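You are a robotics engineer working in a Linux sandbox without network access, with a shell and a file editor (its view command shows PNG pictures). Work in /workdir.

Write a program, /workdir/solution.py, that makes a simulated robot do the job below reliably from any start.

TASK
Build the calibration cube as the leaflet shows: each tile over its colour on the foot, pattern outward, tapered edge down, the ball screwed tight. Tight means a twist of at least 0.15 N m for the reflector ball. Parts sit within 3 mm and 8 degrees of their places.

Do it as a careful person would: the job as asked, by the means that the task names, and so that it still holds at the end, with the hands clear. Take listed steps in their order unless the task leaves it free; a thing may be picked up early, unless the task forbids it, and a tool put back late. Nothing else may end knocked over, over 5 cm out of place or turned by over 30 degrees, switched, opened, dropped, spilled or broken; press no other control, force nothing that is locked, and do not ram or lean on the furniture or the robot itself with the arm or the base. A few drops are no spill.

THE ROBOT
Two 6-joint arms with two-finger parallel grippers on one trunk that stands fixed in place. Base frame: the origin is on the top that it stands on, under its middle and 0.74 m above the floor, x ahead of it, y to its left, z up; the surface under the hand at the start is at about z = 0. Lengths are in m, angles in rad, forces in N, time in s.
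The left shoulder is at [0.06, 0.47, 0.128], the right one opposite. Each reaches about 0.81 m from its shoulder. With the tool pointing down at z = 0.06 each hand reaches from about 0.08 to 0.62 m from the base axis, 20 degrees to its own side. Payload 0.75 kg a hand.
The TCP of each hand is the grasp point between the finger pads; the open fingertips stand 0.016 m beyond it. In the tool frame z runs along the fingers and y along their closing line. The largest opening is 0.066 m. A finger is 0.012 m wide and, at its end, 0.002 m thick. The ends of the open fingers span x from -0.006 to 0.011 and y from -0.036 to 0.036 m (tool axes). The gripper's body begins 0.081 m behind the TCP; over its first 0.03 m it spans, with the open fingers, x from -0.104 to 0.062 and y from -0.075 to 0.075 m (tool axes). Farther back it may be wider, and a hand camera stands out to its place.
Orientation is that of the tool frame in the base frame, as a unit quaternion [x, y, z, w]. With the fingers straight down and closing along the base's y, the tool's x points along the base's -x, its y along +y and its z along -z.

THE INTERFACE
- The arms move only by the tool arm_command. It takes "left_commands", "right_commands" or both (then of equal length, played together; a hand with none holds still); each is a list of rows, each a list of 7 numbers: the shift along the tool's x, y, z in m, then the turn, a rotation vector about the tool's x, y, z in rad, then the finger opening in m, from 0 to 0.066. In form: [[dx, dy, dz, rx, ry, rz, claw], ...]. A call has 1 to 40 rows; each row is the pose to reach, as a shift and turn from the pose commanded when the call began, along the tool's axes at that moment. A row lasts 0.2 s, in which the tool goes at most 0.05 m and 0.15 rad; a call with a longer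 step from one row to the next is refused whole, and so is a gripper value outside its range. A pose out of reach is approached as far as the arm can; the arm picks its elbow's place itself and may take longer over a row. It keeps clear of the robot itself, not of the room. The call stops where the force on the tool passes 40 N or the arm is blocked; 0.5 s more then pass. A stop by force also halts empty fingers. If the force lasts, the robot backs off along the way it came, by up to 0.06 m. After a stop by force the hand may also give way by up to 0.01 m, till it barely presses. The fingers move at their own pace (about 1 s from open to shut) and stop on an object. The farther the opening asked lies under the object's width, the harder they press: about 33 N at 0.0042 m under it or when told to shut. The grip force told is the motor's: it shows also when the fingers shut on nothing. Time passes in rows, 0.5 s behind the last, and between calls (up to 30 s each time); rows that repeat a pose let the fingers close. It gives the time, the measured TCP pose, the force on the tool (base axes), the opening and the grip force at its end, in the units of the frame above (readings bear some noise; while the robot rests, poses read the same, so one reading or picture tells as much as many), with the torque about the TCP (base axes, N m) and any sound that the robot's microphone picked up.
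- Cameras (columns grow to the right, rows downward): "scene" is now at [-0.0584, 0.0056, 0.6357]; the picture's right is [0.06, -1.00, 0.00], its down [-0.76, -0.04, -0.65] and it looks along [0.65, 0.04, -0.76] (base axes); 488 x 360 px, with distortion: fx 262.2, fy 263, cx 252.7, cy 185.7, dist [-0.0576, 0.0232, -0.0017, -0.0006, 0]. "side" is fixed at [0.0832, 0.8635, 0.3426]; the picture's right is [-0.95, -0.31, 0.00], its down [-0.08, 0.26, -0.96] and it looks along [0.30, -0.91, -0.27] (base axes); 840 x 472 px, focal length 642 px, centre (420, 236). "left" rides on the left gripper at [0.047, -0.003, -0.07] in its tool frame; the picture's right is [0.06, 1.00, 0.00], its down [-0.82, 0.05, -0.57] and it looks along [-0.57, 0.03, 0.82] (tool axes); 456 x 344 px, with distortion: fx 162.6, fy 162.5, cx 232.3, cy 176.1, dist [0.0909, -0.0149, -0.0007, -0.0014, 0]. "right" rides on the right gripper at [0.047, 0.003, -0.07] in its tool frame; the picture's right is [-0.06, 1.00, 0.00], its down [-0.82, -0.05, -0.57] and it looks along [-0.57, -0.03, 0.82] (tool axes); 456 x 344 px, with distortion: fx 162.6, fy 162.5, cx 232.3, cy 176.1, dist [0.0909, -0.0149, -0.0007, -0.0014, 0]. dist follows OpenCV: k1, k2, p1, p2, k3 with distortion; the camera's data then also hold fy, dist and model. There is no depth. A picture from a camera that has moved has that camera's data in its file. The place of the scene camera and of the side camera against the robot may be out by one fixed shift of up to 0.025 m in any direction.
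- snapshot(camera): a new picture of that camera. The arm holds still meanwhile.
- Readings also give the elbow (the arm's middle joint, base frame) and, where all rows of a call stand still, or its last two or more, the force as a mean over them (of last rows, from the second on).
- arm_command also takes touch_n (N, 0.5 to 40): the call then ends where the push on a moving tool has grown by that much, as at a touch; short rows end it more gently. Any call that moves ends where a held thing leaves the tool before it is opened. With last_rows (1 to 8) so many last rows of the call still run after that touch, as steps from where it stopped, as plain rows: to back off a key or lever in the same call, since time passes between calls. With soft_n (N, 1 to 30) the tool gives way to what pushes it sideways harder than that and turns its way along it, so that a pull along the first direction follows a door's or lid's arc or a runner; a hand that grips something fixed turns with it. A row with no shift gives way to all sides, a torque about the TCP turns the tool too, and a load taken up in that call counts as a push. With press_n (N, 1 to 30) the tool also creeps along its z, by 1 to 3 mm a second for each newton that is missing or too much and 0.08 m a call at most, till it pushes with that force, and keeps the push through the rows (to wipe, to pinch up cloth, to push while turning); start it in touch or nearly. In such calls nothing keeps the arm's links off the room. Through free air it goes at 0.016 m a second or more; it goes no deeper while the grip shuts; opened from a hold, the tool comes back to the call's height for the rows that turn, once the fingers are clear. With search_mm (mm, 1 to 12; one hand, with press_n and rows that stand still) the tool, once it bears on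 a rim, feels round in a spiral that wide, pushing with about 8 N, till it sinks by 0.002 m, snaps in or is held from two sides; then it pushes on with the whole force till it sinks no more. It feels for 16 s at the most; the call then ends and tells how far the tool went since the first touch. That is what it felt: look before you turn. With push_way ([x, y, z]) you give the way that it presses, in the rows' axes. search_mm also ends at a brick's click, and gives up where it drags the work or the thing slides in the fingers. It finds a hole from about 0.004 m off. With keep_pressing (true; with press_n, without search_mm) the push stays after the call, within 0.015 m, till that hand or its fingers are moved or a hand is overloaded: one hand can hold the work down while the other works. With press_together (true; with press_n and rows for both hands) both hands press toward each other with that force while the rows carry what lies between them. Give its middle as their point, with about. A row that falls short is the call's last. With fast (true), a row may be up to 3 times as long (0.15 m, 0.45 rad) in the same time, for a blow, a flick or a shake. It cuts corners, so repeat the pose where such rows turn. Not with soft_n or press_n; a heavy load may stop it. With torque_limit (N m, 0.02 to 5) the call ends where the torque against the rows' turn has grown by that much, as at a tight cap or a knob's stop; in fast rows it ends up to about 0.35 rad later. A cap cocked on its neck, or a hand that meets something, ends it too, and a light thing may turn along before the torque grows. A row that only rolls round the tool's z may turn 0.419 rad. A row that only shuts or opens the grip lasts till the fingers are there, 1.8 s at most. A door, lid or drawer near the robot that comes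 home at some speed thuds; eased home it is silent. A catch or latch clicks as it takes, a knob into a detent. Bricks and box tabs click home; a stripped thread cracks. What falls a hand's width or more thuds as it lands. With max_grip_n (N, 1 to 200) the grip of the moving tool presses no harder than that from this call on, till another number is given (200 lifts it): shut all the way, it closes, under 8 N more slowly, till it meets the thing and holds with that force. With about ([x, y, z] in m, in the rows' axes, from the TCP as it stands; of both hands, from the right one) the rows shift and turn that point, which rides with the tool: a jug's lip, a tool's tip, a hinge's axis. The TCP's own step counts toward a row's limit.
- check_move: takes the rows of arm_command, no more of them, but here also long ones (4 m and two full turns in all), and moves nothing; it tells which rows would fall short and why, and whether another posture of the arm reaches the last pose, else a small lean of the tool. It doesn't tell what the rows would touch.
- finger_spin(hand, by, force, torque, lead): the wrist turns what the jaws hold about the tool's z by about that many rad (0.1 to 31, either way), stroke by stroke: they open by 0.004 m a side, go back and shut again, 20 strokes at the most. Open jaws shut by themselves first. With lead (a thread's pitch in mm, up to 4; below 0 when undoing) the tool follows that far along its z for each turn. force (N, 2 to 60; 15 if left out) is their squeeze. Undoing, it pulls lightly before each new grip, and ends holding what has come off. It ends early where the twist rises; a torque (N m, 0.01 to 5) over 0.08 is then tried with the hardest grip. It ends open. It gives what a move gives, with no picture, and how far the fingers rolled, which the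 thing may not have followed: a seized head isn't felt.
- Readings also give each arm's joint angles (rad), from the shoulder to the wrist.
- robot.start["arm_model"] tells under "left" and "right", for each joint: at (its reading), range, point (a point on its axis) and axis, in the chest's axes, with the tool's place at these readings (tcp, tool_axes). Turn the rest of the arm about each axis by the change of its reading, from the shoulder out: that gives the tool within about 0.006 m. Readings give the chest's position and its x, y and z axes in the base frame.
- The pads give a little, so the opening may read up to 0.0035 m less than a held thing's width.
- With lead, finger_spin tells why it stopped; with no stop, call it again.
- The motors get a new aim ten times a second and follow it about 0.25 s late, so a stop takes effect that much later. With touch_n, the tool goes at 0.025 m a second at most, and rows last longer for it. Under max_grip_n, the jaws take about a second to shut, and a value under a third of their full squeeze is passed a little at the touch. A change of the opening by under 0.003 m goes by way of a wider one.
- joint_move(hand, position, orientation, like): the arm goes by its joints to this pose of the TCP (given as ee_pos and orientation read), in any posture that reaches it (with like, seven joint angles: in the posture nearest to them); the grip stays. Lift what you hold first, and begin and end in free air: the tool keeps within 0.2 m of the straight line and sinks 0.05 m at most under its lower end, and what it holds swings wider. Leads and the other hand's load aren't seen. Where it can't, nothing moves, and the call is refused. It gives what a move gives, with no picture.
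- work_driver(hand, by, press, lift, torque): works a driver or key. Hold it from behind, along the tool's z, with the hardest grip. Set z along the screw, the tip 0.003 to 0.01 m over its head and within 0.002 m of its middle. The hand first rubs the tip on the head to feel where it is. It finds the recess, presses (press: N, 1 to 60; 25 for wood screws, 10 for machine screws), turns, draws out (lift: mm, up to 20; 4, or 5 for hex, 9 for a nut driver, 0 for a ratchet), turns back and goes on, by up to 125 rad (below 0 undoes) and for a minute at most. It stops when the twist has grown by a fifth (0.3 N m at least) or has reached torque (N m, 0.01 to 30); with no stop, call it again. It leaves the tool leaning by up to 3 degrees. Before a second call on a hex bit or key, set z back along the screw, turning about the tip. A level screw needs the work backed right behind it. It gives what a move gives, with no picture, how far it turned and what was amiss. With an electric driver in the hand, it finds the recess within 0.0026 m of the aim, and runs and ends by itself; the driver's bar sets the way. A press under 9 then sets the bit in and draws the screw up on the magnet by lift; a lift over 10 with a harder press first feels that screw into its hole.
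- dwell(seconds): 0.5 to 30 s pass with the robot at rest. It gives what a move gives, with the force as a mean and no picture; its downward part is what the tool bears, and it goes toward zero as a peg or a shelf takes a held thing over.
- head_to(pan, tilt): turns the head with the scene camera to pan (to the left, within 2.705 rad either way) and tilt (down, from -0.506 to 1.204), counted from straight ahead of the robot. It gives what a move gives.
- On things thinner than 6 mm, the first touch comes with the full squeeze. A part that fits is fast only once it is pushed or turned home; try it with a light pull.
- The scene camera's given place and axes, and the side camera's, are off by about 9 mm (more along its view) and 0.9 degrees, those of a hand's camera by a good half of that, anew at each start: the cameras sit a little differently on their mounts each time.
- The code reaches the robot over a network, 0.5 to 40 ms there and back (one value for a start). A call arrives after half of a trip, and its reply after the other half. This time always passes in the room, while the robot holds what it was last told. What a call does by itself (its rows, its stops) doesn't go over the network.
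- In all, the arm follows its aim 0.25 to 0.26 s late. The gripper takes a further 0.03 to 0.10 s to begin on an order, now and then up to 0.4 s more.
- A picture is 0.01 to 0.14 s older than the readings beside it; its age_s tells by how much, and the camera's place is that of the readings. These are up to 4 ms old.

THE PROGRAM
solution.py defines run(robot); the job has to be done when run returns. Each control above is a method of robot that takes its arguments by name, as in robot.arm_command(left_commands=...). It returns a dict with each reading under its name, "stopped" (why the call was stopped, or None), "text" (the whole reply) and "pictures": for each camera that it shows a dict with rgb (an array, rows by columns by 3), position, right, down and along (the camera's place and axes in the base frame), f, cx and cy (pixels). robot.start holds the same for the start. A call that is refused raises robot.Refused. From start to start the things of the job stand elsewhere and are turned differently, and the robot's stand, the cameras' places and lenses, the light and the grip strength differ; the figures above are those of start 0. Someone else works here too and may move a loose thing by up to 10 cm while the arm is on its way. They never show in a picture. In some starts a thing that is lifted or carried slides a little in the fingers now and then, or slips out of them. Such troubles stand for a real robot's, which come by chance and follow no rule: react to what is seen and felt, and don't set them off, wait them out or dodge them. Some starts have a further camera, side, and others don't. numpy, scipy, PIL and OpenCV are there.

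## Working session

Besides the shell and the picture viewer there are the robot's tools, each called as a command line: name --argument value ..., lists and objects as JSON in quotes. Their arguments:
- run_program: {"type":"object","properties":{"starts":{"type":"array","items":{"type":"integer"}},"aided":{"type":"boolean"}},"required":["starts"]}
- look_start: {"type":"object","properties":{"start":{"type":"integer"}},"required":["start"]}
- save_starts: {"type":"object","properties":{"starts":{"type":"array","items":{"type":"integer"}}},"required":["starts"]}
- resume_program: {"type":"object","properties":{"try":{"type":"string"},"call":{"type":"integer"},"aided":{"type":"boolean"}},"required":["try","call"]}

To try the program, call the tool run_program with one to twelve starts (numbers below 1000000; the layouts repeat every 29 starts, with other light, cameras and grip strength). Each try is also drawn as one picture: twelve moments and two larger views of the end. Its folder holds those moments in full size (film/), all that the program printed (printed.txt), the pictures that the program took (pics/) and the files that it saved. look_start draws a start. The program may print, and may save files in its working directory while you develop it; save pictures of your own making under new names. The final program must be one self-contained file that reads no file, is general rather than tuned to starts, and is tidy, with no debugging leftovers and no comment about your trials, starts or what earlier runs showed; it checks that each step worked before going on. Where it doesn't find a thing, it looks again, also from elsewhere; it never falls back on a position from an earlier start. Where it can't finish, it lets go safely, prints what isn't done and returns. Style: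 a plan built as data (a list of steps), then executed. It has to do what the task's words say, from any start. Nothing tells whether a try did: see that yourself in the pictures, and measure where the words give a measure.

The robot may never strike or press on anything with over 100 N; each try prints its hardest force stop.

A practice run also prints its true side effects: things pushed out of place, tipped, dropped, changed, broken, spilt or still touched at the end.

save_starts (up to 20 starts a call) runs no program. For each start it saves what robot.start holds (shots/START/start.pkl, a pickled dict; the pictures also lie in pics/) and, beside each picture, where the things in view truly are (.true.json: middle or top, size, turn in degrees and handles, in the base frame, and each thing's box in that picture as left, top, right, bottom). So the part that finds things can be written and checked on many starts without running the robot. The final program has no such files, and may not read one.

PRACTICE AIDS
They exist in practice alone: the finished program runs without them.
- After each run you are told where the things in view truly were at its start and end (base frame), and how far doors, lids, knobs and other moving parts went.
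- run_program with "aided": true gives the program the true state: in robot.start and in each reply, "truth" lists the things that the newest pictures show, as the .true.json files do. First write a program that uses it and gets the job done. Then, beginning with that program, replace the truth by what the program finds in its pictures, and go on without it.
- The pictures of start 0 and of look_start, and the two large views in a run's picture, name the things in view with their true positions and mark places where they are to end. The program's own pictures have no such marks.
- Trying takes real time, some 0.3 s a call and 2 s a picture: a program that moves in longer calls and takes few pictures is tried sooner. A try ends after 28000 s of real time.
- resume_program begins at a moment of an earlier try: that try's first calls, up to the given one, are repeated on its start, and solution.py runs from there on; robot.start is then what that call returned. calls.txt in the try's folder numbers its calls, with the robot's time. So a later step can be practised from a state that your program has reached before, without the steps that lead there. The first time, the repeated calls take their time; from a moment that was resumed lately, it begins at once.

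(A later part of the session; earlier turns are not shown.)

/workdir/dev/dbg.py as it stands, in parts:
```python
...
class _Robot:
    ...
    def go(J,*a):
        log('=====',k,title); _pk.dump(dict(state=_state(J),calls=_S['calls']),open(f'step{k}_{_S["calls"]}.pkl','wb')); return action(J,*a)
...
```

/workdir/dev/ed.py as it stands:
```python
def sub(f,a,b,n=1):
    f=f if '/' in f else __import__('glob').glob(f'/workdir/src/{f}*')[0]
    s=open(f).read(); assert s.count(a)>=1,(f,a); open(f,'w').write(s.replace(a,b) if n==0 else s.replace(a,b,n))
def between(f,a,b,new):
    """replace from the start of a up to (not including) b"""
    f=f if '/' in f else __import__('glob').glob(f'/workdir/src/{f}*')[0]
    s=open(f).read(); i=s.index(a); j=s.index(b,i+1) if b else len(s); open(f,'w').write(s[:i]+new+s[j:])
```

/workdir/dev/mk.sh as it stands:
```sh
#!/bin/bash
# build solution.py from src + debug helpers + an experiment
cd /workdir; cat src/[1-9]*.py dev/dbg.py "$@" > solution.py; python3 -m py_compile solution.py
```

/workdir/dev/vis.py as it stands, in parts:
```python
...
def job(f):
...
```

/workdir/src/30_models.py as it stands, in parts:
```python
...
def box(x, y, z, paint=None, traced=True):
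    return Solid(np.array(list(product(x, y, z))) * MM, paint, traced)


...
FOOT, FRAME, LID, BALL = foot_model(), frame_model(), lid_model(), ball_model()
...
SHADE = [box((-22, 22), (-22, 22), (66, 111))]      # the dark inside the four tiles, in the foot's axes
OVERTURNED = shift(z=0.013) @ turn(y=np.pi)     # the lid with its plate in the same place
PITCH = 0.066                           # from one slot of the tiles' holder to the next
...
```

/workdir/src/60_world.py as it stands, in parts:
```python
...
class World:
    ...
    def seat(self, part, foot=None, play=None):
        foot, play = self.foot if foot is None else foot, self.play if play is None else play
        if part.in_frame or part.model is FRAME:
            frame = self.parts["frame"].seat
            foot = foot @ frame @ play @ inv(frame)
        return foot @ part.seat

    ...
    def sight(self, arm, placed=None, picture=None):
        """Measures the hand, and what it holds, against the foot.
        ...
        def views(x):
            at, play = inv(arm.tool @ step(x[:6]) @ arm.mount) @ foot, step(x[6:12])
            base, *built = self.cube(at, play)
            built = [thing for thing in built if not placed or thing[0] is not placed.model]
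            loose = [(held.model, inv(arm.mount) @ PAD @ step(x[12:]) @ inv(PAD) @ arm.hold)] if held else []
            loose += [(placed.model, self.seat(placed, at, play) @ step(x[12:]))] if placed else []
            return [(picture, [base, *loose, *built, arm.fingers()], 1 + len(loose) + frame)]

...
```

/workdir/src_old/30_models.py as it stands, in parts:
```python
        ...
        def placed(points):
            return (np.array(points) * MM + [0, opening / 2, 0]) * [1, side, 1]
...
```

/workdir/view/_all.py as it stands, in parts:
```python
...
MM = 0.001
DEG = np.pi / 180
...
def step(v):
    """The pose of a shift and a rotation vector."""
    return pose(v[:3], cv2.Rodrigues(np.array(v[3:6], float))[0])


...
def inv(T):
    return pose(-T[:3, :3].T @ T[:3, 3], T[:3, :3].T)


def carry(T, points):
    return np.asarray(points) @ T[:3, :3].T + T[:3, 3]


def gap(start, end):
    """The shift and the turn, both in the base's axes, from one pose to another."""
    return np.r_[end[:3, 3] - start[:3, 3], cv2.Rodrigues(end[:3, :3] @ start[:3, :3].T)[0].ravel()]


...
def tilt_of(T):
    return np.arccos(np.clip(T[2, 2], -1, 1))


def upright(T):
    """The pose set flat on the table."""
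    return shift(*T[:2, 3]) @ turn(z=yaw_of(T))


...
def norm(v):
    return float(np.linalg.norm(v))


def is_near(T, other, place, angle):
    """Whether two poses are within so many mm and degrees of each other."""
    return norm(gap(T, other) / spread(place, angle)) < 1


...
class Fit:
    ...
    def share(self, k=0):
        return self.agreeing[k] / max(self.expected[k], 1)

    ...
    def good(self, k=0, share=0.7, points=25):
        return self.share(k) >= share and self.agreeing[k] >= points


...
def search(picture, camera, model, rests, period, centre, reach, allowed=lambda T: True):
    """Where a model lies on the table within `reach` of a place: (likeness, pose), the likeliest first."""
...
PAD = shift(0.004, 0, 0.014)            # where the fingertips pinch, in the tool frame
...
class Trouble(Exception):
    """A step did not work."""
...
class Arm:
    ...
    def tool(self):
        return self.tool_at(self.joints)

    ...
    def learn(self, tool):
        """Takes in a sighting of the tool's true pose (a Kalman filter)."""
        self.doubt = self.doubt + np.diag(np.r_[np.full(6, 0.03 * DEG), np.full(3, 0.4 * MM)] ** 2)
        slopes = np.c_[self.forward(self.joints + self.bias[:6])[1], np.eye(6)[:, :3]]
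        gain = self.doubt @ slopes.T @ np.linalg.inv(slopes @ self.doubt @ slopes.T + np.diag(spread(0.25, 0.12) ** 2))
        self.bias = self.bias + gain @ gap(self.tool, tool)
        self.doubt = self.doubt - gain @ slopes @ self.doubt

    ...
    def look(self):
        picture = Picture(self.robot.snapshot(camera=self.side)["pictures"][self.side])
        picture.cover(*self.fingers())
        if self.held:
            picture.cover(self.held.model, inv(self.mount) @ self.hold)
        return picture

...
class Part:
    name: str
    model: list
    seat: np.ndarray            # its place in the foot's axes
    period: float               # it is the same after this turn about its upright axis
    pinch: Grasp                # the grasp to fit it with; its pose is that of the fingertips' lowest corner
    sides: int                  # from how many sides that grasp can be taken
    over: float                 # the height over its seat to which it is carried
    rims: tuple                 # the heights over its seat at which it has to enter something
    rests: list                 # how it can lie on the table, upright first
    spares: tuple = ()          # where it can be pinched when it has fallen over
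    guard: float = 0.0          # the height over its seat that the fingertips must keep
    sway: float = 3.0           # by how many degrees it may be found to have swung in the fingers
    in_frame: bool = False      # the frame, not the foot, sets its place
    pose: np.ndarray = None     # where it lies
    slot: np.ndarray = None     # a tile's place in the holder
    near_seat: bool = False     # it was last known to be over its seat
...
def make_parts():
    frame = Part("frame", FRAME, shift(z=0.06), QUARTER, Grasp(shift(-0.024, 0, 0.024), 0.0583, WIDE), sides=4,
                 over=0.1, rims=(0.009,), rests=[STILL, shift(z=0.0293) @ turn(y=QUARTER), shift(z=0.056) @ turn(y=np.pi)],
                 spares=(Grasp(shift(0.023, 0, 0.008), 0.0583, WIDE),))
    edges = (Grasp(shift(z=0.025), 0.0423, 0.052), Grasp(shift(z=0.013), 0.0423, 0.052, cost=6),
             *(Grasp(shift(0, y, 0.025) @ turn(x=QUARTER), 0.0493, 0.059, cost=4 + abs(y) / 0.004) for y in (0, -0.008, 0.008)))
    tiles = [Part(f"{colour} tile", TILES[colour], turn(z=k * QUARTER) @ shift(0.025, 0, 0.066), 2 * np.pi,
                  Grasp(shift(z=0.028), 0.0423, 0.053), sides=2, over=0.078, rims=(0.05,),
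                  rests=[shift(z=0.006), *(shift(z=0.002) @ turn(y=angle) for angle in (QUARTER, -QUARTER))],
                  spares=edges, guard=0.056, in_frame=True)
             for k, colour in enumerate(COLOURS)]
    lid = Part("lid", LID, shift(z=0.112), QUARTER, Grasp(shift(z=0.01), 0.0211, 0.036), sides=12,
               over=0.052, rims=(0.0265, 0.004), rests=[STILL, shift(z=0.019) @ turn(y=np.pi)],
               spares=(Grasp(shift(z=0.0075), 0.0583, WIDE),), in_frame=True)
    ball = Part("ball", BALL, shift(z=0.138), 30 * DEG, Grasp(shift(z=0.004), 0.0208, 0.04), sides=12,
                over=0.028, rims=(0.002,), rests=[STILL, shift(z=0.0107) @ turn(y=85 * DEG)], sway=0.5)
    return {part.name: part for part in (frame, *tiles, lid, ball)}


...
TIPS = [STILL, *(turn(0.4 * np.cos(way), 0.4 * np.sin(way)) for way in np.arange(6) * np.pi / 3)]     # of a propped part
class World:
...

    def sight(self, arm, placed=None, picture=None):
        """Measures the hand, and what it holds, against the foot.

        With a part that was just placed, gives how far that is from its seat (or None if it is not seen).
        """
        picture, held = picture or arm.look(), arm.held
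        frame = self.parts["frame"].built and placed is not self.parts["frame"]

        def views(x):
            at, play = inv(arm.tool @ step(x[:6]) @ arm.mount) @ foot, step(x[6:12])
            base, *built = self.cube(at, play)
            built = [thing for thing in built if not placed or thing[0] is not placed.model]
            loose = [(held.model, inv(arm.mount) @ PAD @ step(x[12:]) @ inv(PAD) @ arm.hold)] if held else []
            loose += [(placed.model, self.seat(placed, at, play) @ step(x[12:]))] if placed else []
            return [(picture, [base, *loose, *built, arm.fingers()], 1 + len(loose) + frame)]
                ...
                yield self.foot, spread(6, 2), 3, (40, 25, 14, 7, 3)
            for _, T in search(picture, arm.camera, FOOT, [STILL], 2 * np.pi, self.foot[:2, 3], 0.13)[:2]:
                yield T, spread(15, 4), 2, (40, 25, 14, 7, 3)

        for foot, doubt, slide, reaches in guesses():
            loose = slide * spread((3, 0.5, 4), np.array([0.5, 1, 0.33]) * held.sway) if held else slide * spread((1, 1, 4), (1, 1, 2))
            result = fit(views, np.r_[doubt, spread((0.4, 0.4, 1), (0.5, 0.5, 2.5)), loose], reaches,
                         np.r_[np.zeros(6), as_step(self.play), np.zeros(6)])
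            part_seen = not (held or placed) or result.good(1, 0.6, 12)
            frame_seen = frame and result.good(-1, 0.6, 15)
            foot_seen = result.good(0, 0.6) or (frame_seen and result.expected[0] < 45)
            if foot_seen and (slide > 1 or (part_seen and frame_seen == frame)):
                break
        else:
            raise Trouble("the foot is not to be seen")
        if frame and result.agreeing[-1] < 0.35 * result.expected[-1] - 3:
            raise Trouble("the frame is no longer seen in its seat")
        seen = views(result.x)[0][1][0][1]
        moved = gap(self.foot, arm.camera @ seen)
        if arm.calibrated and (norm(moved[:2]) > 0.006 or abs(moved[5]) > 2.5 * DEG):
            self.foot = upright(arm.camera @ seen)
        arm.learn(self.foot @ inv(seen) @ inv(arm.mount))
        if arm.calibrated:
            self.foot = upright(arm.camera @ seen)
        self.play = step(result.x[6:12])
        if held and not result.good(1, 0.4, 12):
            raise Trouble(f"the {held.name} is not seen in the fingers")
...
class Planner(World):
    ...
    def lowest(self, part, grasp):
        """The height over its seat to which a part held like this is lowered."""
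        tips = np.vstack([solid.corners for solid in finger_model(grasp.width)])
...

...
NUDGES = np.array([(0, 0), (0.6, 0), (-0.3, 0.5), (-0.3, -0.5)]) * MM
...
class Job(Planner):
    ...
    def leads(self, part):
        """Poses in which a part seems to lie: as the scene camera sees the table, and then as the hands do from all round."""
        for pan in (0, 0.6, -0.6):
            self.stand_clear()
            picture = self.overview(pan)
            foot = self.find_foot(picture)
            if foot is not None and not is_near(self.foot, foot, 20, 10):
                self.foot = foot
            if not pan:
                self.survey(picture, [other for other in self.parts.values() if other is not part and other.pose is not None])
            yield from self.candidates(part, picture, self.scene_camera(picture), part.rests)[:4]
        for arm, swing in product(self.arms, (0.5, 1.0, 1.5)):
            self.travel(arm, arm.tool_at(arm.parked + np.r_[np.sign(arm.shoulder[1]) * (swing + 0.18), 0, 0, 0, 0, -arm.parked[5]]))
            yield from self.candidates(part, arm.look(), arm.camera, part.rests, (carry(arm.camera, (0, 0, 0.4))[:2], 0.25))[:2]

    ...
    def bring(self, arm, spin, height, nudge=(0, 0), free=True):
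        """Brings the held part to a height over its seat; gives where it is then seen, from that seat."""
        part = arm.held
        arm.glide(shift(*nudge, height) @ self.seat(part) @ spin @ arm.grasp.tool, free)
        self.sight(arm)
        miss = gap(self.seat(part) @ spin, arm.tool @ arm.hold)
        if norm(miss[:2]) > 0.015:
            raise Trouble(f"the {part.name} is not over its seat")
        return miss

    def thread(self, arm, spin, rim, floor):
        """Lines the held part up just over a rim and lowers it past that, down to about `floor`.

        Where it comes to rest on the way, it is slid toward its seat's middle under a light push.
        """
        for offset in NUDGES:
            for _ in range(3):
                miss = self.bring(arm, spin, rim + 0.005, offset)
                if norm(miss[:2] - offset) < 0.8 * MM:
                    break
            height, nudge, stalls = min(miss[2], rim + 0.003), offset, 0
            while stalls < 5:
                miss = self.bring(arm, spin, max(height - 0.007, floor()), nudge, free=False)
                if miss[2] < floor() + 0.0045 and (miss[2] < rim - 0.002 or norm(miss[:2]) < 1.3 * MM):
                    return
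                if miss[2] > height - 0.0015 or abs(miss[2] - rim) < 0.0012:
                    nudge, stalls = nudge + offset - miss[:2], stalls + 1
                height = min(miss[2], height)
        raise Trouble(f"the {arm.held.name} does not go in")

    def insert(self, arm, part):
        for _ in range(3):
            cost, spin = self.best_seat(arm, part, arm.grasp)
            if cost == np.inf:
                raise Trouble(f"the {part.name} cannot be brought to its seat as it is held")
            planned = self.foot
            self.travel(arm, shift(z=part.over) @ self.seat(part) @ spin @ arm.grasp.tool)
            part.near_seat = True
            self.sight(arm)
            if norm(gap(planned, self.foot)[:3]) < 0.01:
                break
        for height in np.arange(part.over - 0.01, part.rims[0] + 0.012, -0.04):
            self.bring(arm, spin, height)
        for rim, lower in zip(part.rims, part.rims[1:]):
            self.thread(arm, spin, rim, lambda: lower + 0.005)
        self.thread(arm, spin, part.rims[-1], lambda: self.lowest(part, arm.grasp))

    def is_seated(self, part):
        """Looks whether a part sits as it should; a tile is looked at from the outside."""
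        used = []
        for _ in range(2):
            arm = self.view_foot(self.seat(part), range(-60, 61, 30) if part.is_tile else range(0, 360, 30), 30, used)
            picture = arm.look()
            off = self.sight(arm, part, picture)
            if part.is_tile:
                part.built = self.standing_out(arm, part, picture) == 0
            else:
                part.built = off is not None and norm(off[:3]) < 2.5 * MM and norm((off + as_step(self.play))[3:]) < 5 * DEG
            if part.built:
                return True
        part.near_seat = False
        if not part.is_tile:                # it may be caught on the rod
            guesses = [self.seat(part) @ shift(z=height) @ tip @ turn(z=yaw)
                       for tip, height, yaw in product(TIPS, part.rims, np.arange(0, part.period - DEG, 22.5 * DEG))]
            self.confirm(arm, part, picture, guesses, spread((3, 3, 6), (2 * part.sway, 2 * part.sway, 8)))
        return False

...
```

View /workdir/view/a.png

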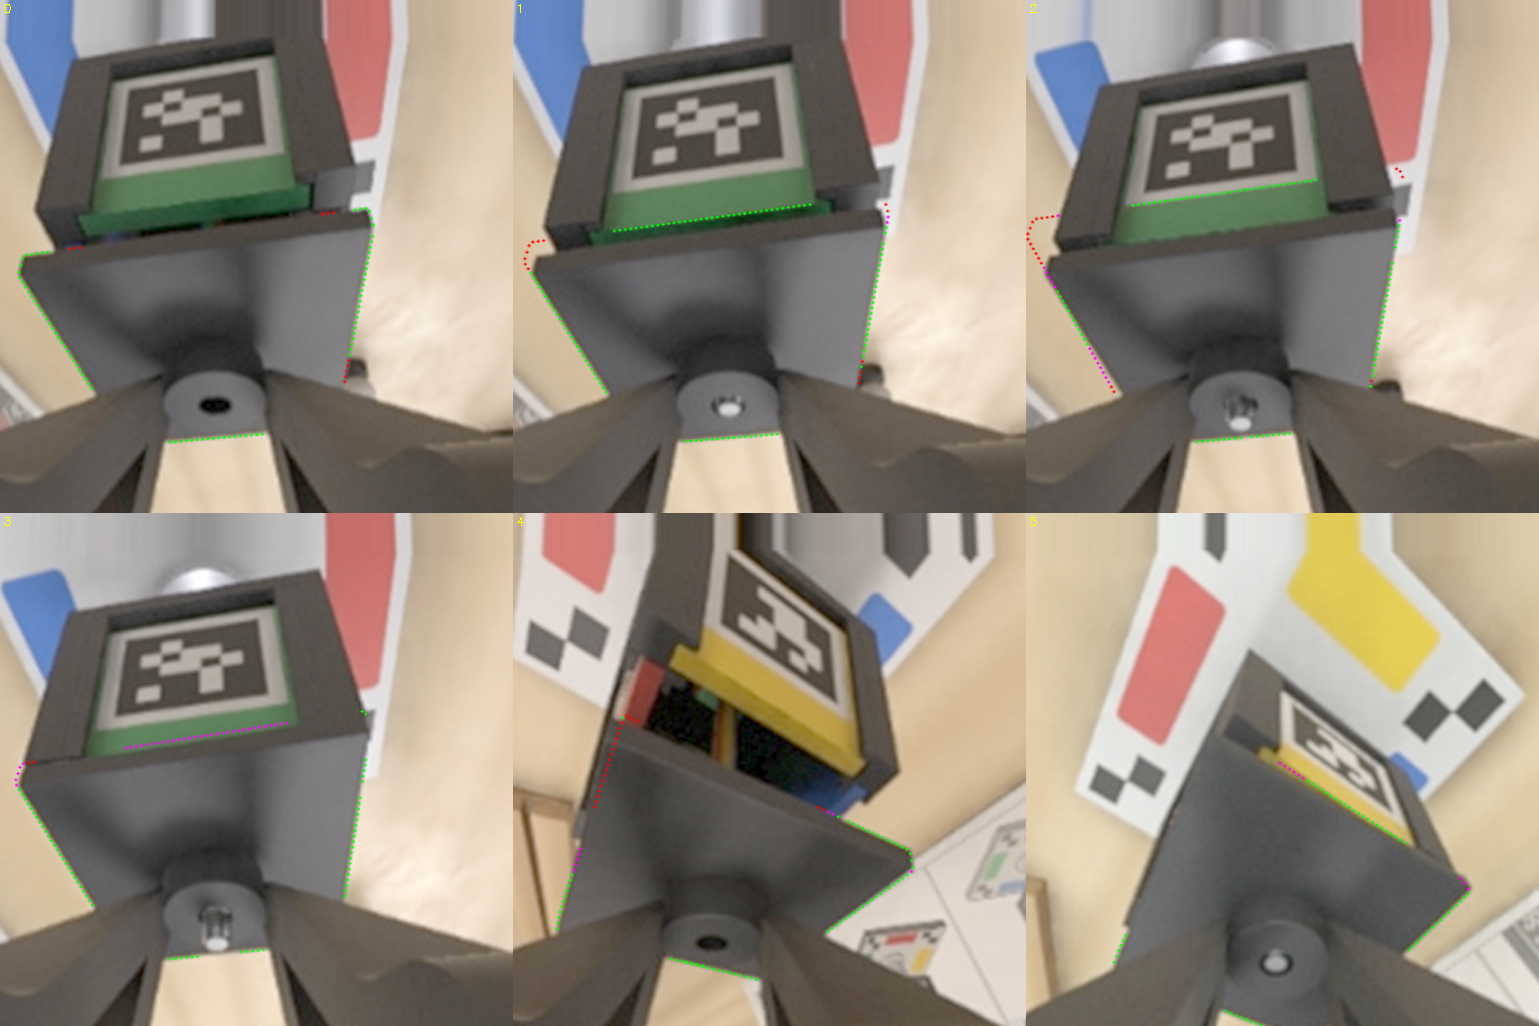

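```bash
cd /workdir; cp src_v038/30_models.py src_v038/60_world.py src/; python3 - <<'E'
import sys; sys.path.insert(0,'dev')
from ed import *
sub('30','''OVERTURNED = shift''','''SHADE = [box((-27.1, 27.1), (-27.1, 27.1), (46, 56.1))]     # the frame's upper end, which the lid darkens as it comes near
OVERTURNED = shift''')
sub('60','''            built = [thing for thing in built if not placed or thing[0] is not placed.model]
''','''            built = [thing for thing in built if not placed or thing[0] is not placed.model]
            built += [(SHADE, built[0][1])] if held and held.model is LID else []
''')
E
cat > view/t5.py <<'E'
import sys; sys.path.insert(0,'/workdir/dev')
import vis,re
from vis import *
SH=list(SHADE)
for run in sys.argv[1:]:
    on=False; names=[]
    for l in open(f'runs/{run}/log.txt'):
        if '=====' in l:
            on='the lid' in l
            if names: break
        m=re.search(r'fit (s\d+) (\d+/\d+ ){3}',l)
        if on and m and m[1] not in names: names.append(m[1])
    holds={}; foot=None
    for n in names:
        line=[]
        for shade in (0,1):
            J=job(f'runs/{run}/{n}.pkl')
            a=J.arm
            if not a.held: break
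            if shade in holds: a.hold=holds[shade]
            vis.SHADE[:]=SH if shade else [box((0,1),(0,1),(1,2))]
            out=[]; _f=fit
            def spy(views,*x,**k):
                r=_f(views,*x,**k); out.append(r); return r
            vis.fit=spy
            try: J.sight(a,picture=J.pic)
            except Trouble as e: pass
            vis.fit=_f; holds[shade]=a.hold
            T=a.tool@a.hold; m=(carry(T,(0,0,.0095))-carry(J.seat(a.held),(0,0,.0095)))*1000
            tr={t['name']:t for t in J.truth}; foot=tr.get('cube frame',tr.get('target foot',foot))
            t=(np.array(tr['cube lid']['centre'])-[*foot['centre'][:2],.1215])*1000
            r=out[-1]
            line.append(f"{r.share(1):.2f}/{r.expected[1]:3d} f{r.share(2):.2f}/{r.expected[2]:3d} {'W' if len(out)>1 else ' '} err {(m-t)[0]:5.1f}{(m-t)[1]:5.1f}{(m-t)[2]:5.1f} tilt {tilt_of(T)/DEG-tr['cube lid']['tilt']:4.1f}")
        if line: print(run,n,f'{t[2]:3.0f}','  ==>  '.join(line))
E
OMP_NUM_THREADS=1 python3 view/t5.py 039_start133 033_start64 034_start59 034_start61 034_start58 & OMP_NUM_THREADS=1 python3 view/t5.py 034_start66 033_start55 034_start60 034_start55 > view/o2.txt; wait; cat view/o2.txt
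```

```text
039_start133 s073  48 0.71/128 f0.93/168   err   0.5  0.7 -0.2 tilt  0.2  ==>  0.88/ 98 f1.00/125   err   0.6  0.7 -0.2 tilt  0.2
039_start133 s074  37 0.65/124 f0.88/182   err  -0.0 -0.4 -0.0 tilt -0.0  ==>  0.84/ 90 f0.98/134   err   0.0 -0.4 -0.0 tilt -0.0
039_start133 s075  26 0.60/122 f0.87/194 W err  -0.6 -0.2 -0.1 tilt  1.0  ==>  0.81/ 80 f0.94/158   err   0.1 -0.4 -0.3 tilt  0.5
039_start133 s076  30 0.63/117 f0.88/189   err   0.3 -0.9 -0.5 tilt -0.1  ==>  0.86/ 87 f0.97/144   err   0.3 -0.8 -0.5 tilt -0.1
039_start133 s077  28 0.61/119 f0.88/194 W err  -0.5 -0.6 -0.6 tilt  0.9  ==>  0.84/ 80 f0.94/156   err   0.2 -0.9 -0.9 tilt  0.1
039_start133 s078  21 0.41/117 f0.93/204 W err  -2.1  1.3  1.5 tilt  3.3  ==>  0.68/ 75 f0.98/167   err  -0.1  0.4  0.6 tilt  1.5
039_start133 s079  22 0.39/108 f0.88/191 W err  -0.8  0.9  1.3 tilt -4.5  ==>  0.54/ 79 f0.98/150 W err   1.0 -0.2 -0.6 tilt -2.0
033_start64 s092  49 0.89/125 f0.76/ 85   err  -0.9  0.5  0.8 tilt  0.1  ==>  1.00/107 f0.86/ 28   err  -0.9  0.6  1.3 tilt  0.2
033_start64 s093  34 0.89/112 f0.82/ 78   err  -0.0  0.6 -0.7 tilt  0.3  ==>  0.94/100 f1.00/ 46   err   0.1  0.7 -0.5 tilt  0.3
033_start64 s094  30 0.89/114 f0.82/ 84   err   0.0  0.6 -1.0 tilt  0.4  ==>  0.94/ 99 f1.00/ 49   err   0.2  0.7 -0.8 tilt  0.4
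033_start64 s095  23 0.85/111 f0.87/ 89   err  -0.6  0.4 -1.1 tilt  0.3  ==>  0.95/ 95 f1.00/ 55   err  -0.5  0.5 -0.9 tilt  0.3
033_start64 s096  20 0.85/112 f0.81/ 91   err  -0.2  0.6 -1.0 tilt -0.6  ==>  0.96/ 92 f1.00/ 55   err  -0.1  0.6 -0.8 tilt -0.6
033_start64 s097  18 0.82/105 f0.90/ 98   err   0.1  0.3 -1.2 tilt -0.5  ==>  0.92/ 91 f1.00/ 64   err   0.2  0.4 -0.6 tilt -0.5
033_start64 s098  13 0.88/ 90 f0.98/100   err   0.3  1.0 -0.4 tilt -0.5  ==>  0.94/ 85 f1.00/ 84   err   0.3  1.0 -0.3 tilt -0.6
033_start64 s099  13 0.83/ 96 f0.93/105   err  -0.6 -0.1 -0.4 tilt -0.3  ==>  0.94/ 85 f1.00/ 82   err  -0.6 -0.1 -0.4 tilt -0.3
033_start64 s100   7 0.87/124 f1.00/ 92   err   0.4 -1.4  0.2 tilt  1.5  ==>  0.94/ 81 f1.00/ 81   err   0.4  0.8 -0.4 tilt -0.1
033_start64 s101   3 0.74/122 f1.00/ 95   err   0.1 -5.9  0.7 tilt  2.9  ==>  0.97/ 75 f1.00/104   err   0.3 -0.2 -0.4 tilt  0.4
033_start64 s102   4 0.75/ 89 f1.00/101   err  -0.0 -2.3 -1.8 tilt -2.6  ==>  1.00/ 72 f1.00/109   err  -0.1  1.9 -2.8 tilt  0.1
033_start64 s103   4 0.83/ 83 f1.00/104   err   0.1  1.1 -2.8 tilt -1.1  ==>  1.00/ 72 f1.00/112   err   0.0  1.7 -3.2 tilt -1.0
034_start59 s082  50 0.90/ 91 f0.98/178   err  -0.0  0.1 -0.0 tilt  0.4  ==>  0.99/ 79 f1.00/161   err  -0.0  0.1  0.0 tilt  0.4
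034_start59 s083  37 0.89/ 87 f0.98/203   err  -0.4 -0.4 -0.4 tilt  1.1  ==>  1.00/ 72 f1.00/180   err  -0.4 -0.4 -0.4 tilt  1.0
034_start59 s084  27 0.81/ 85 f0.97/232   err  -0.3  0.4  1.7 tilt  2.2  ==>  0.94/ 69 f1.00/207   err  -0.2  0.3  1.6 tilt  2.0
034_start59 s085  26 0.82/107 f0.96/232   err   0.6  0.3  0.3 tilt -1.0  ==>  0.91/ 68 f1.00/200   err   0.6  0.2  0.0 tilt -0.8
034_start59 s086  34 0.87/ 87 f0.96/196   err   0.4  0.4 -0.5 tilt -0.3  ==>  0.99/ 71 f1.00/172   err   0.5  0.4 -0.5 tilt -0.2
034_start59 s087  27 0.84/ 81 f0.96/206   err   0.2  0.9  1.7 tilt  1.2  ==>  0.94/ 67 f1.00/184   err   0.2  0.9  1.6 tilt  1.1
034_start59 s088  22 0.74/ 84 f0.96/219   err  -0.3  2.5  2.5 tilt  1.7  ==>  0.84/ 68 f1.00/196   err  -0.3  2.5  2.1 tilt  0.9
034_start59 s089  22 0.61/105 f0.90/218   err   1.2 -0.2 -1.4 tilt  1.2  ==>  0.96/ 69 f0.99/178   err   0.7 -0.2 -1.2 tilt  0.5
034_start59 s090  22 0.78/121 f0.92/194   err   0.5  0.1 -0.6 tilt -0.3  ==>  0.99/ 73 f0.99/151   err   0.6  0.1 -0.7 tilt  0.0
034_start59 s091  21 0.71/103 f0.92/216   err  -0.1 -0.3 -0.4 tilt  0.1  ==>  0.96/ 71 f0.99/179   err  -0.1 -0.4 -0.4 tilt  0.1
034_start59 s092  17 0.78/ 91 f0.93/203   err   0.3 -0.6 -0.2 tilt -0.4  ==>  0.94/ 70 f1.00/177   err   0.3 -0.6 -0.2 tilt -0.4
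034_start59 s093  16 0.79/ 91 f0.94/222   err   0.5 -0.7 -0.8 tilt -0.4  ==>  0.95/ 73 f0.99/192   err   0.5 -0.7 -0.8 tilt -0.3
034_start59 s094  15 0.81/ 90 f0.95/225   err   0.5 -0.7 -0.6 tilt -0.3  ==>  0.94/ 69 f0.99/196   err   0.5 -0.7 -0.6 tilt -0.3
034_start59 s095  14 0.81/ 98 f0.95/218   err   0.4 -1.0 -0.9 tilt -0.1  ==>  0.93/ 74 f0.99/197   err   0.5 -1.0 -0.9 tilt -0.0
034_start59 s096  16 0.80/ 86 f0.96/239   err  -0.1 -0.7 -0.3 tilt -0.5  ==>  0.95/ 64 f1.00/215   err   0.2 -0.8 -0.5 tilt -0.5
034_start59 s097   2 0.92/108 f0.97/216   err  -0.3  1.6  1.3 tilt  0.1  ==>  0.90/ 50 f1.00/218   err  -0.0  0.1  1.1 tilt  0.9
034_start59 s098   1 0.98/ 83 f0.97/250   err  -0.1  0.0 -0.4 tilt -0.4  ==>  0.95/ 43 f0.99/286   err   0.3 -0.3 -0.9 tilt -0.3
034_start61 s076  37 0.88/ 88 f0.98/183   err  -0.3  0.2 -0.7 tilt  0.9  ==>  0.99/ 73 f1.00/161   err  -0.3  0.1 -0.7 tilt  0.9
034_start61 s077  36 0.89/ 82 f0.98/184   err  -0.6 -0.3 -1.0 tilt -0.1  ==>  1.00/ 68 f1.00/161   err  -0.6 -0.4 -0.8 tilt -0.1
034_start61 s078  27 0.88/ 96 f1.00/204   err   0.2 -0.2 -0.8 tilt  0.0  ==>  1.00/ 65 f1.00/176   err   0.1 -0.2 -0.8 tilt  0.1
034_start61 s079  32 0.83/100 f0.97/197   err  -0.7  0.1 -0.3 tilt -0.4  ==>  0.99/ 69 f1.00/167   err  -0.3  0.1 -0.5 tilt -0.7
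034_start61 s080  32 0.89/ 92 f0.97/211   err  -0.6 -0.5 -0.8 tilt -0.6  ==>  1.00/ 68 f1.00/182   err  -0.4 -0.5 -0.8 tilt -0.2
034_start61 s081  25 0.85/ 81 f0.98/205   err  -0.4 -0.2 -0.1 tilt -0.5  ==>  1.00/ 63 f1.00/180   err  -0.3 -0.2 -0.0 tilt -0.3
034_start61 s082  20 0.85/ 71 f0.99/192   err  -0.2  0.7  0.3 tilt  0.4  ==>  1.00/ 57 f1.00/172   err  -0.1  0.7  0.3 tilt  0.4
034_start61 s083  14 0.90/ 86 f0.99/190   err  -0.1  1.1 -0.7 tilt  0.8  ==>  0.98/ 52 f1.00/177   err  -0.2  0.3 -0.7 tilt -0.2
034_start61 s084  19 0.85/ 72 f0.98/201   err   0.2  0.4 -0.6 tilt -0.8  ==>  1.00/ 56 f1.00/177   err   0.1  0.4 -0.6 tilt -0.7
034_start61 s085   7 0.91/ 75 f0.98/185   err   0.0  0.8 -0.6 tilt -1.2  ==>  1.00/ 45 f1.00/177   err  -0.2 -0.2 -0.3 tilt -0.5
034_start61 s086   3 0.96/ 72 f0.98/178   err   0.3 -0.5 -0.3 tilt  0.7  ==>  1.00/ 38 f1.00/164   err   0.1 -0.3 -0.2 tilt  0.2
034_start61 s087   3 0.85/ 68 f0.98/179   err   0.9 -1.7 -2.3 tilt -1.8  ==>  1.00/ 35 f1.00/168   err   0.0 -0.3 -0.6 tilt -0.6
034_start58 s077  48 0.98/107 f0.94/ 87   err   0.1  0.4 -0.9 tilt -0.9  ==>  1.00/102 f0.99/ 75   err   0.0  0.4 -0.9 tilt -0.9
034_start58 s078  41 0.97/127 f1.00/ 69   err  -1.0  0.4 -0.9 tilt -0.6  ==>  1.00/ 99 f1.00/ 65   err  -1.0  0.4 -0.8 tilt -0.7
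034_start58 s079  28 0.92/127 f1.00/ 79   err  -0.2 -0.2 -0.4 tilt -0.8  ==>  1.00/ 96 f1.00/ 75   err   0.1 -0.2 -0.3 tilt -0.8
034_start58 s080  34 0.96/126 f0.99/ 76   err  -1.1 -0.2 -1.2 tilt -0.5  ==>  1.00/ 97 f0.99/ 71   err  -0.7  0.1 -1.0 tilt -0.6
034_start58 s081  20 0.85/106 f1.00/ 73   err   1.7  0.6  0.1 tilt  2.2  ==>  1.00/ 68 f1.00/ 74   err  -0.4  0.7 -0.6 tilt -0.5
034_start58 s082   8 1.00/107 f0.99/ 78   err  -1.0  0.3 -0.5 tilt  0.4  ==>  1.00/ 88 f0.99/ 78   err  -0.9  0.3 -0.5 tilt  0.4
034_start58 s083  12 1.00/119 f1.00/ 76   err  -0.7  0.5 -1.0 tilt  0.5  ==>  1.00/ 89 f1.00/ 75   err  -0.6  0.5 -1.0 tilt  0.5
034_start58 s084   2 1.00/ 83 f0.98/ 83   err   0.2 -0.1 -1.1 tilt  0.4  ==>  1.00/ 83 f0.98/ 83   err   0.2 -0.1 -1.1 tilt  0.4
034_start66 s083  48 0.81/125 f0.97/197   err  -0.9  1.0 -0.0 tilt  1.3  ==>  1.00/ 88 f1.00/170   err   0.1  1.0 -0.4 tilt  0.2
034_start66 s084  34 0.86/121 f0.98/211   err  -0.1 -0.6 -0.7 tilt -0.5  ==>  0.99/ 80 f1.00/180   err  -0.2 -0.6 -0.7 tilt -0.5
034_start66 s085  27 0.84/116 f0.98/212   err   0.2  0.2 -0.3 tilt  0.2  ==>  0.95/ 74 f1.00/185   err   0.1  0.2 -0.2 tilt  0.0
034_start66 s086  20 0.75/110 f0.97/200   err  -1.2 -0.6 -0.4 tilt  1.4  ==>  1.00/ 68 f1.00/178   err  -0.5 -0.4 -0.7 tilt  0.2
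034_start66 s087  13 0.84/ 94 f0.99/205   err  -1.3  2.5  0.3 tilt  1.1  ==>  0.95/ 60 f1.00/201   err  -0.4  0.3 -0.7 tilt  0.2
034_start66 s088  26 0.77/104 f0.96/216   err   0.0 -0.3 -0.9 tilt  0.6  ==>  0.95/ 79 f1.00/179   err  -0.2 -0.4 -0.9 tilt  0.4
034_start66 s089  26 0.78/114 f0.96/208   err   0.5 -0.5 -0.6 tilt  0.0  ==>  0.99/ 81 f1.00/166   err   0.3 -0.6 -0.5 tilt -0.0
034_start66 s090  26 0.76/112 f0.95/194   err   1.0  0.1 -0.7 tilt -0.1  ==>  0.99/ 81 f1.00/152   err   0.7  0.1 -0.6 tilt -0.1
034_start66 s091  26 0.81/114 f0.94/193   err   0.2  0.2 -0.9 tilt -0.4  ==>  0.98/ 82 f0.99/148   err  -0.1  0.1 -0.7 tilt  0.2
034_start66 s092  26 0.70/119 f0.92/177   err   0.4 -0.5 -0.4 tilt -0.4  ==>  0.92/ 83 f0.98/131   err   0.2 -0.6 -0.3 tilt -0.3
034_start66 s093   4 0.76/ 99 f0.96/214   err   0.2 -0.1 -1.1 tilt -1.2  ==>  0.80/ 49 f1.00/197   err  -0.2  1.1 -1.3 tilt -0.1
034_start66 s094   4 0.97/ 74 f0.98/206   err  -0.2  0.2 -2.4 tilt -1.0  ==>  0.88/ 41 f1.00/193   err  -0.3  1.1 -2.5 tilt -0.6
033_start55 s078  50 0.94/100 f0.88/100   err  -0.4 -0.2 -0.9 tilt  0.1  ==>  1.00/ 91 f0.96/ 83 W err  -0.3 -0.3 -0.7 tilt -0.1
033_start55 s079  39 0.93/104 f0.93/105   err  -0.3  0.2 -0.3 tilt  0.5  ==>  1.00/ 90 f1.00/ 88   err  -0.4  0.3 -0.3 tilt  0.4
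033_start55 s080  30 0.96/ 90 f0.94/106   err  -0.6 -0.4 -0.9 tilt  0.3  ==>  1.00/ 82 f1.00/ 89   err  -0.6 -0.3 -0.9 tilt  0.3
033_start55 s081  19 0.99/ 79 f0.98/ 93   err  -0.5  0.0 -0.3 tilt  0.2  ==>  1.00/ 78 f1.00/ 87   err  -0.5  0.0 -0.4 tilt  0.2
033_start55 s082  10 0.92/113 f1.00/ 89   err   0.2  1.3  0.2 tilt  1.1  ==>  1.00/ 78 f1.00/ 91   err   0.1 -0.5 -0.4 tilt -0.9
033_start55 s083  13 0.84/116 f0.99/ 85   err  -0.8  3.1  1.0 tilt -0.6  ==>  1.00/ 79 f1.00/ 83   err  -0.8  0.2 -0.0 tilt  0.0
033_start55 s084  22 0.97/ 91 f0.92/ 99   err  -0.2 -0.4 -1.4 tilt -0.1  ==>  1.00/ 84 f1.00/ 83   err  -0.1 -0.4 -1.1 tilt -0.1
033_start55 s085  11 0.88/114 f0.98/ 92   err  -0.6  2.8  0.4 tilt  2.6  ==>  1.00/ 78 f1.00/ 94   err  -0.6  0.1 -0.5 tilt  0.5
033_start55 s086  11 0.87/115 f1.00/ 89   err   0.0  2.8  0.3 tilt -1.2  ==>  1.00/ 79 f1.00/ 87   err   0.1  0.2 -0.5 tilt  0.6
033_start55 s087  11 0.86/115 f0.99/ 92   err   0.2  2.7  0.2 tilt -1.4  ==>  1.00/ 78 f1.00/ 88   err   0.4  0.2 -0.6 tilt  0.6
033_start55 s088  11 0.85/117 f1.00/ 92   err  -1.1  1.5  0.2 tilt -1.3  ==>  1.00/ 78 f1.00/ 89   err  -1.0 -0.9 -0.6 tilt  0.7
033_start55 s089  12 0.85/116 f0.99/ 91   err  -0.0  1.2 -0.6 tilt -1.5  ==>  1.00/ 77 f1.00/ 90   err   0.2 -1.3 -1.5 tilt  0.6
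033_start55 s090  12 0.89/118 f0.96/ 98   err  -0.1  1.7 -0.9 tilt -1.6  ==>  1.00/ 78 f1.00/ 93   err   0.2 -0.3 -1.6 tilt  0.4
033_start55 s091   6 0.96/112 f0.97/ 97   err  -0.3  0.5 -0.4 tilt  0.0  ==>  1.00/ 77 f1.00/ 92   err  -0.0  0.1 -0.5 tilt  0.4
033_start55 s092   2 1.00/ 90 f0.98/ 91   err  -0.3 -0.0 -0.6 tilt -0.4  ==>  1.00/ 57 f1.00/ 87   err  -0.3  0.0 -0.5 tilt -0.3
033_start55 s093   3 1.00/107 f0.97/ 96   err   0.1 -0.3 -0.3 tilt -0.2  ==>  1.00/ 75 f1.00/ 90   err   0.1 -0.2 -0.3 tilt -0.2
033_start55 s094   1 1.00/108 f1.00/ 95   err   0.2 -0.4 -0.7 tilt  0.1  ==>  1.00/ 75 f1.00/ 91   err   0.2 -0.3 -0.7 tilt  0.3
034_start60 s082  50 0.94/ 84 f0.97/131   err  -0.8 -0.5  0.4 tilt  0.4  ==>  1.00/ 77 f0.99/120   err  -0.7 -0.5  0.3 tilt  0.4
034_start60 s083  39 0.93/106 f0.97/163   err   0.2 -0.2 -0.2 tilt  0.3  ==>  1.00/ 72 f0.99/140   err   0.2 -0.2 -0.1 tilt  0.4
034_start60 s084  25 0.97/ 96 f0.97/153   err  -0.2  0.5  0.9 tilt  2.4  ==>  0.95/ 64 f0.99/147   err  -0.2  0.6  0.9 tilt  2.6
034_start60 s085  27 0.99/ 68 f0.98/175   err  -0.7 -0.6  0.6 tilt -1.2  ==>  1.00/ 65 f1.00/166   err  -0.6 -0.4  0.6 tilt -0.9
034_start60 s086  20 0.96/118 f0.98/178   err  -0.3 -0.1  1.3 tilt -1.0  ==>  0.94/ 63 f1.00/165   err   0.1  0.1  1.2 tilt -1.1
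034_start60 s087  10 0.84/ 75 f0.99/171   err   1.1 -0.2 -2.7 tilt  1.2  ==>  0.75/ 51 f1.00/166   err  -0.1  1.5 -0.5 tilt  1.3
034_start60 s088  16 0.93/ 81 f0.98/184   err   1.0  0.9 -2.6 tilt -0.1  ==>  1.00/ 53 f0.99/181   err   0.8  0.5 -1.0 tilt  0.4
034_start60 s089  16 0.86/ 81 f0.98/163   err   1.4  1.5 -2.4 tilt -1.8  ==>  1.00/ 52 f0.99/161   err   1.0  0.5 -1.0 tilt -0.3
034_start60 s090   4 0.98/ 47 f0.99/165   err   0.6  0.2 -1.0 tilt -0.7  ==>  1.00/ 46 f0.99/165   err   0.1 -0.2 -0.4 tilt  0.1
034_start60 s091   2 0.96/ 46 f1.00/163   err   1.0 -0.0 -0.7 tilt -0.6  ==>  1.00/ 45 f1.00/164   err   0.3 -0.3 -0.2 tilt  0.1
034_start55 s094  50 0.94/106 f0.89/ 92   err  -0.5  0.6 -0.3 tilt -0.6  ==>  1.00/ 93 f0.96/ 79   err  -0.5  0.6 -0.3 tilt -0.6
034_start55 s095  40 0.93/104 f0.89/ 99   err   0.1 -0.2 -0.8 tilt  0.4  ==>  1.00/ 90 f0.99/ 83   err   0.1 -0.2 -0.7 tilt  0.4
034_start55 s096  28 0.97/ 91 f0.92/106   err  -0.4 -0.7 -0.2 tilt  0.2  ==>  1.00/ 85 f1.00/ 89   err  -0.4 -0.7 -0.2 tilt  0.2
034_start55 s097  30 0.91/103 f0.88/101   err  -0.5  0.3 -0.5 tilt -0.9  ==>  1.00/ 87 f1.00/ 82   err  -0.5  0.3 -0.4 tilt -0.9
034_start55 s098  30 0.98/ 90 f0.93/100   err  -0.4 -0.1 -0.8 tilt  0.4  ==>  1.00/ 85 f1.00/ 87   err  -0.4 -0.1 -0.8 tilt  0.4
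034_start55 s099  20 0.98/ 84 f1.00/ 99   err  -0.1 -0.1 -0.6 tilt  0.0  ==>  1.00/ 82 f1.00/ 93   err  -0.1 -0.1 -0.6 tilt  0.0
034_start55 s100  14 0.92/107 f1.00/ 85   err   0.1  1.5  0.1 tilt  2.3  ==>  1.00/ 78 f1.00/ 83   err   0.1 -0.5 -0.6 tilt  0.1
034_start55 s101  11 0.91/102 f0.99/ 84   err   0.5  2.1  0.5 tilt -2.0  ==>  1.00/ 61 f1.00/ 86   err   0.4  0.2 -0.2 tilt  0.5
034_start55 s102  10 0.92/101 f0.98/ 84   err  -0.1  1.9 -0.3 tilt -1.3  ==>  1.00/ 62 f1.00/ 85   err  -0.1  0.4 -0.8 tilt  0.7
034_start55 s103   6 1.00/106 f0.98/ 90   err   0.3 -0.4 -0.9 tilt  0.3  ==>  1.00/ 76 f1.00/ 87   err   0.4 -0.5 -1.0 tilt  0.4
034_start55 s104   2 1.00/105 f0.98/ 87   err  -0.1 -0.5 -0.5 tilt  0.5  ==>  1.00/ 74 f1.00/ 84   err  -0.1 -0.4 -0.5 tilt  0.3
```

```bash
cd /workdir; cat > view/t6.py <<'E'
import glob,re,numpy as np
np.set_printoptions(precision=1,suppress=True)
RIM={'frame':9,'tile':50,'lid':26.5,'ball':2}
res={k:[] for k in RIM}
for f in sorted(glob.glob('/workdir/runs/0[23]*/log.txt')):
    if int(f.split('/')[-2][:3])<26: continue
    kind=None; st=None
    def flush():
        global st
        if st and st['n']: res[kind].append((st['stalls'],round(st['max'],1),f.split('/')[-2]))
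        st=None
    for l in open(f):
        if '=====' in l:
            flush(); kind=next((k for k in RIM if k in l.split('=====')[1]),None)
        if kind and ' bring ' in l and 'seen [' in l:
            m=np.array(re.search(r'seen \[([^\]]*)\]',l)[1].split(),float)
            if 'guided' not in l:
                flush(); st=dict(n=0,stalls=0,nudge=np.zeros(2),max=0,h=min(m[2],RIM[kind]+3))
            elif st:
                st['n']+=1; st['max']=max(st['max'],np.linalg.norm(st['nudge']))
                if m[2]>st['h']-1.5 or abs(m[2]-RIM[kind])<1.2: st['stalls']+=1; st['nudge']=st['nudge']-m[:2]
                st['h']=min(st['h'],m[2])
    flush()
for k,v in res.items(): print(k,len(v),np.bincount([a[0] for a in v]),sorted(v,key=lambda a:-a[1])[:8])
E
python3 view/t6.py
```

```text
frame 34 [25  5  1  1  1  1] [(3, np.float64(5.0), '029_start21'), (2, np.float64(4.6), '034_start60'), (4, np.float64(2.6), '030_start26'), (1, np.float64(1.1), '039_start133'), (1, np.float64(1.0), '034_start61'), (5, np.float64(0.7), '026_start11'), (0, 0, '026_start12'), (1, 0, '026_start15')]
tile 110 [71 23  3  1  1 11] [(5, np.float64(7.6), '033_start45'), (5, np.float64(4.2), '034_start55'), (5, np.float64(3.9), '033_start43'), (5, np.float64(2.5), '026_start9'), (5, np.float64(1.8), '033_start55'), (5, np.float64(1.7), '032_start41'), (1, np.float64(1.6), '028_start16'), (1, np.float64(1.6), '032_start41')]
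lid 56 [41  9  2  2  0  2] [(3, np.float64(9.9), '034_start66'), (5, np.float64(4.9), '033_start55'), (2, np.float64(4.7), '039_start133'), (1, np.float64(2.5), '029_start20'), (5, np.float64(2.4), '034_start59'), (1, np.float64(1.8), '033_start58'), (1, np.float64(1.4), '026_start12'), (3, np.float64(1.4), '032_start41')]
ball 22 [13  5  3  1] [(3, np.float64(3.4), '033_start55'), (2, np.float64(2.4), '034_start61'), (2, np.float64(1.4), '034_start59'), (2, np.float64(1.4), '034_start66'), (0, 0, '026_start11'), (0, 0, '026_start12'), (1, 0, '026_start15'), (0, 0, '026_start9')]
```

```bash
cd /workdir; python3 - <<'E'
import sys; sys.path.insert(0,'dev')
from ed import *
# sight
sub('60','''    def sight(self, arm, placed=None, picture=None):
        """Measures the hand, and what it holds, against the foot.

        With a part that was just placed, gives how far that is from its seat (or None if it is not seen).
        """
        picture, held = picture or arm.look(), arm.held
''','''    def sight(self, arm, placed=None, picture=None, touching=False):
        """Measures the hand, and what it holds, against the foot; a foot that the hand is tipping does not count.

        With a part that was just placed, gives how far that is from its seat (or None if it is not seen).
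        """
        picture, held, results = picture or arm.look(), arm.held, []
''')
sub('60','''            part_seen = not (held or placed)''','''            results.append(result)
            part_seen = not (held or placed)''')
between('60','''        moved = gap(self.foot, arm.camera @ seen)''',None,'''        if not touching or tilt_of(arm.camera @ seen) < 1.2 * DEG:
            self.take_bearings(arm, seen)
        self.play = step(result.x[6:12])
        if held:
            result = result if result.share(1) > results[0].share(1) + 0.2 else results[0]
            if not result.good(1, 0.4, 12):
                raise Trouble(f"the {held.name} is not seen in the fingers")
            arm.hold = PAD @ step(result.x[12:]) @ inv(PAD) @ arm.hold
        return result.x[12:] if placed and result.good(1, 0.5, 12) else None

    def take_bearings(self, arm, seen):
        """Corrects the arm's readings by the foot's pose in its camera; a large change is the foot's own."""
        moved = gap(self.foot, arm.camera @ seen)
        if arm.calibrated and (norm(moved[:2]) > 0.006 or abs(moved[5]) > 2.5 * DEG):
            self.foot = upright(arm.camera @ seen)
        arm.learn(self.foot @ inv(seen) @ inv(arm.mount))
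        if arm.calibrated:
            self.foot = upright(arm.camera @ seen)
''')
# bring / thread / insert
sub('70','''        self.sight(arm)
        miss = gap(self.seat(part) @ spin, arm.tool @ arm.hold)
        if norm(miss[:2]) > 0.015:
''','''        self.sight(arm, touching=not free)
        miss = gap(self.seat(part) @ spin, arm.tool @ arm.hold)
        if norm(miss[:2]) > (0.015 if free else 0.006):
''')
between('70','''    def thread(self''','''    def insert(self''','''    def thread(self, arm, spin):
        """Lines the held part up just over its rim and lowers it as far as the fingers may go.

        Where it comes to rest on the way, it is slid toward its seat's middle under a light push.
        """
        part = arm.held
        for offset in NUDGES:
            for _ in range(3):
                miss = self.bring(arm, spin, part.rim + 0.005, offset)
                if norm(miss[:2] - offset) < 0.8 * MM:
                    break
            height, nudge, stalls = min(miss[2], part.rim + 0.003), offset, 0
            while stalls < 5:
                miss = self.bring(arm, spin, max(height - 0.007, self.lowest(part, arm.grasp)), nudge, free=False)
                if miss[2] < self.lowest(part, arm.grasp) + 0.0045 and (miss[2] < part.rim - 0.002 or norm(miss[:2]) < 1.3 * MM):
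                    return
                if miss[2] > height - 0.0015 or abs(miss[2] - part.rim) < 0.0012:
                    nudge, stalls = nudge + offset - miss[:2], stalls + 1
                elif miss[2] < height - 0.004:
                    stalls = 0
                height = min(miss[2], height)
        raise Trouble(f"the {part.name} does not go in")

''')
between('70','''        for height in np.arange(part.over''','''    def is_seated''','''        for height in np.arange(part.over - 0.01, part.rim + 0.012, -0.04):
            self.bring(arm, spin, height)
        self.thread(arm, spin)

''')
sub('70','product(TIPS, part.rims, np','product(TIPS, (part.rim, 0.004), np')
sub('70','is_near(self.foot, foot, 20, 10)','is_near(self.foot, foot, 10, 5)')
sub('50','''    rims: tuple                 # the heights over its seat at which it has to enter something''','''    rim: float                  # the height over its seat at which it first has to enter something''')
sub('50','rims=(0.009,)','rim=0.009'); sub('50','rims=(0.05,)','rim=0.05'); sub('50','rims=(0.0265, 0.004)','rim=0.0265'); sub('50','rims=(0.002,)','rim=0.002')
E
grep -n "rims" src/*.py dev/dbg.py; dev/mk.sh
```

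```text
(no output)
```

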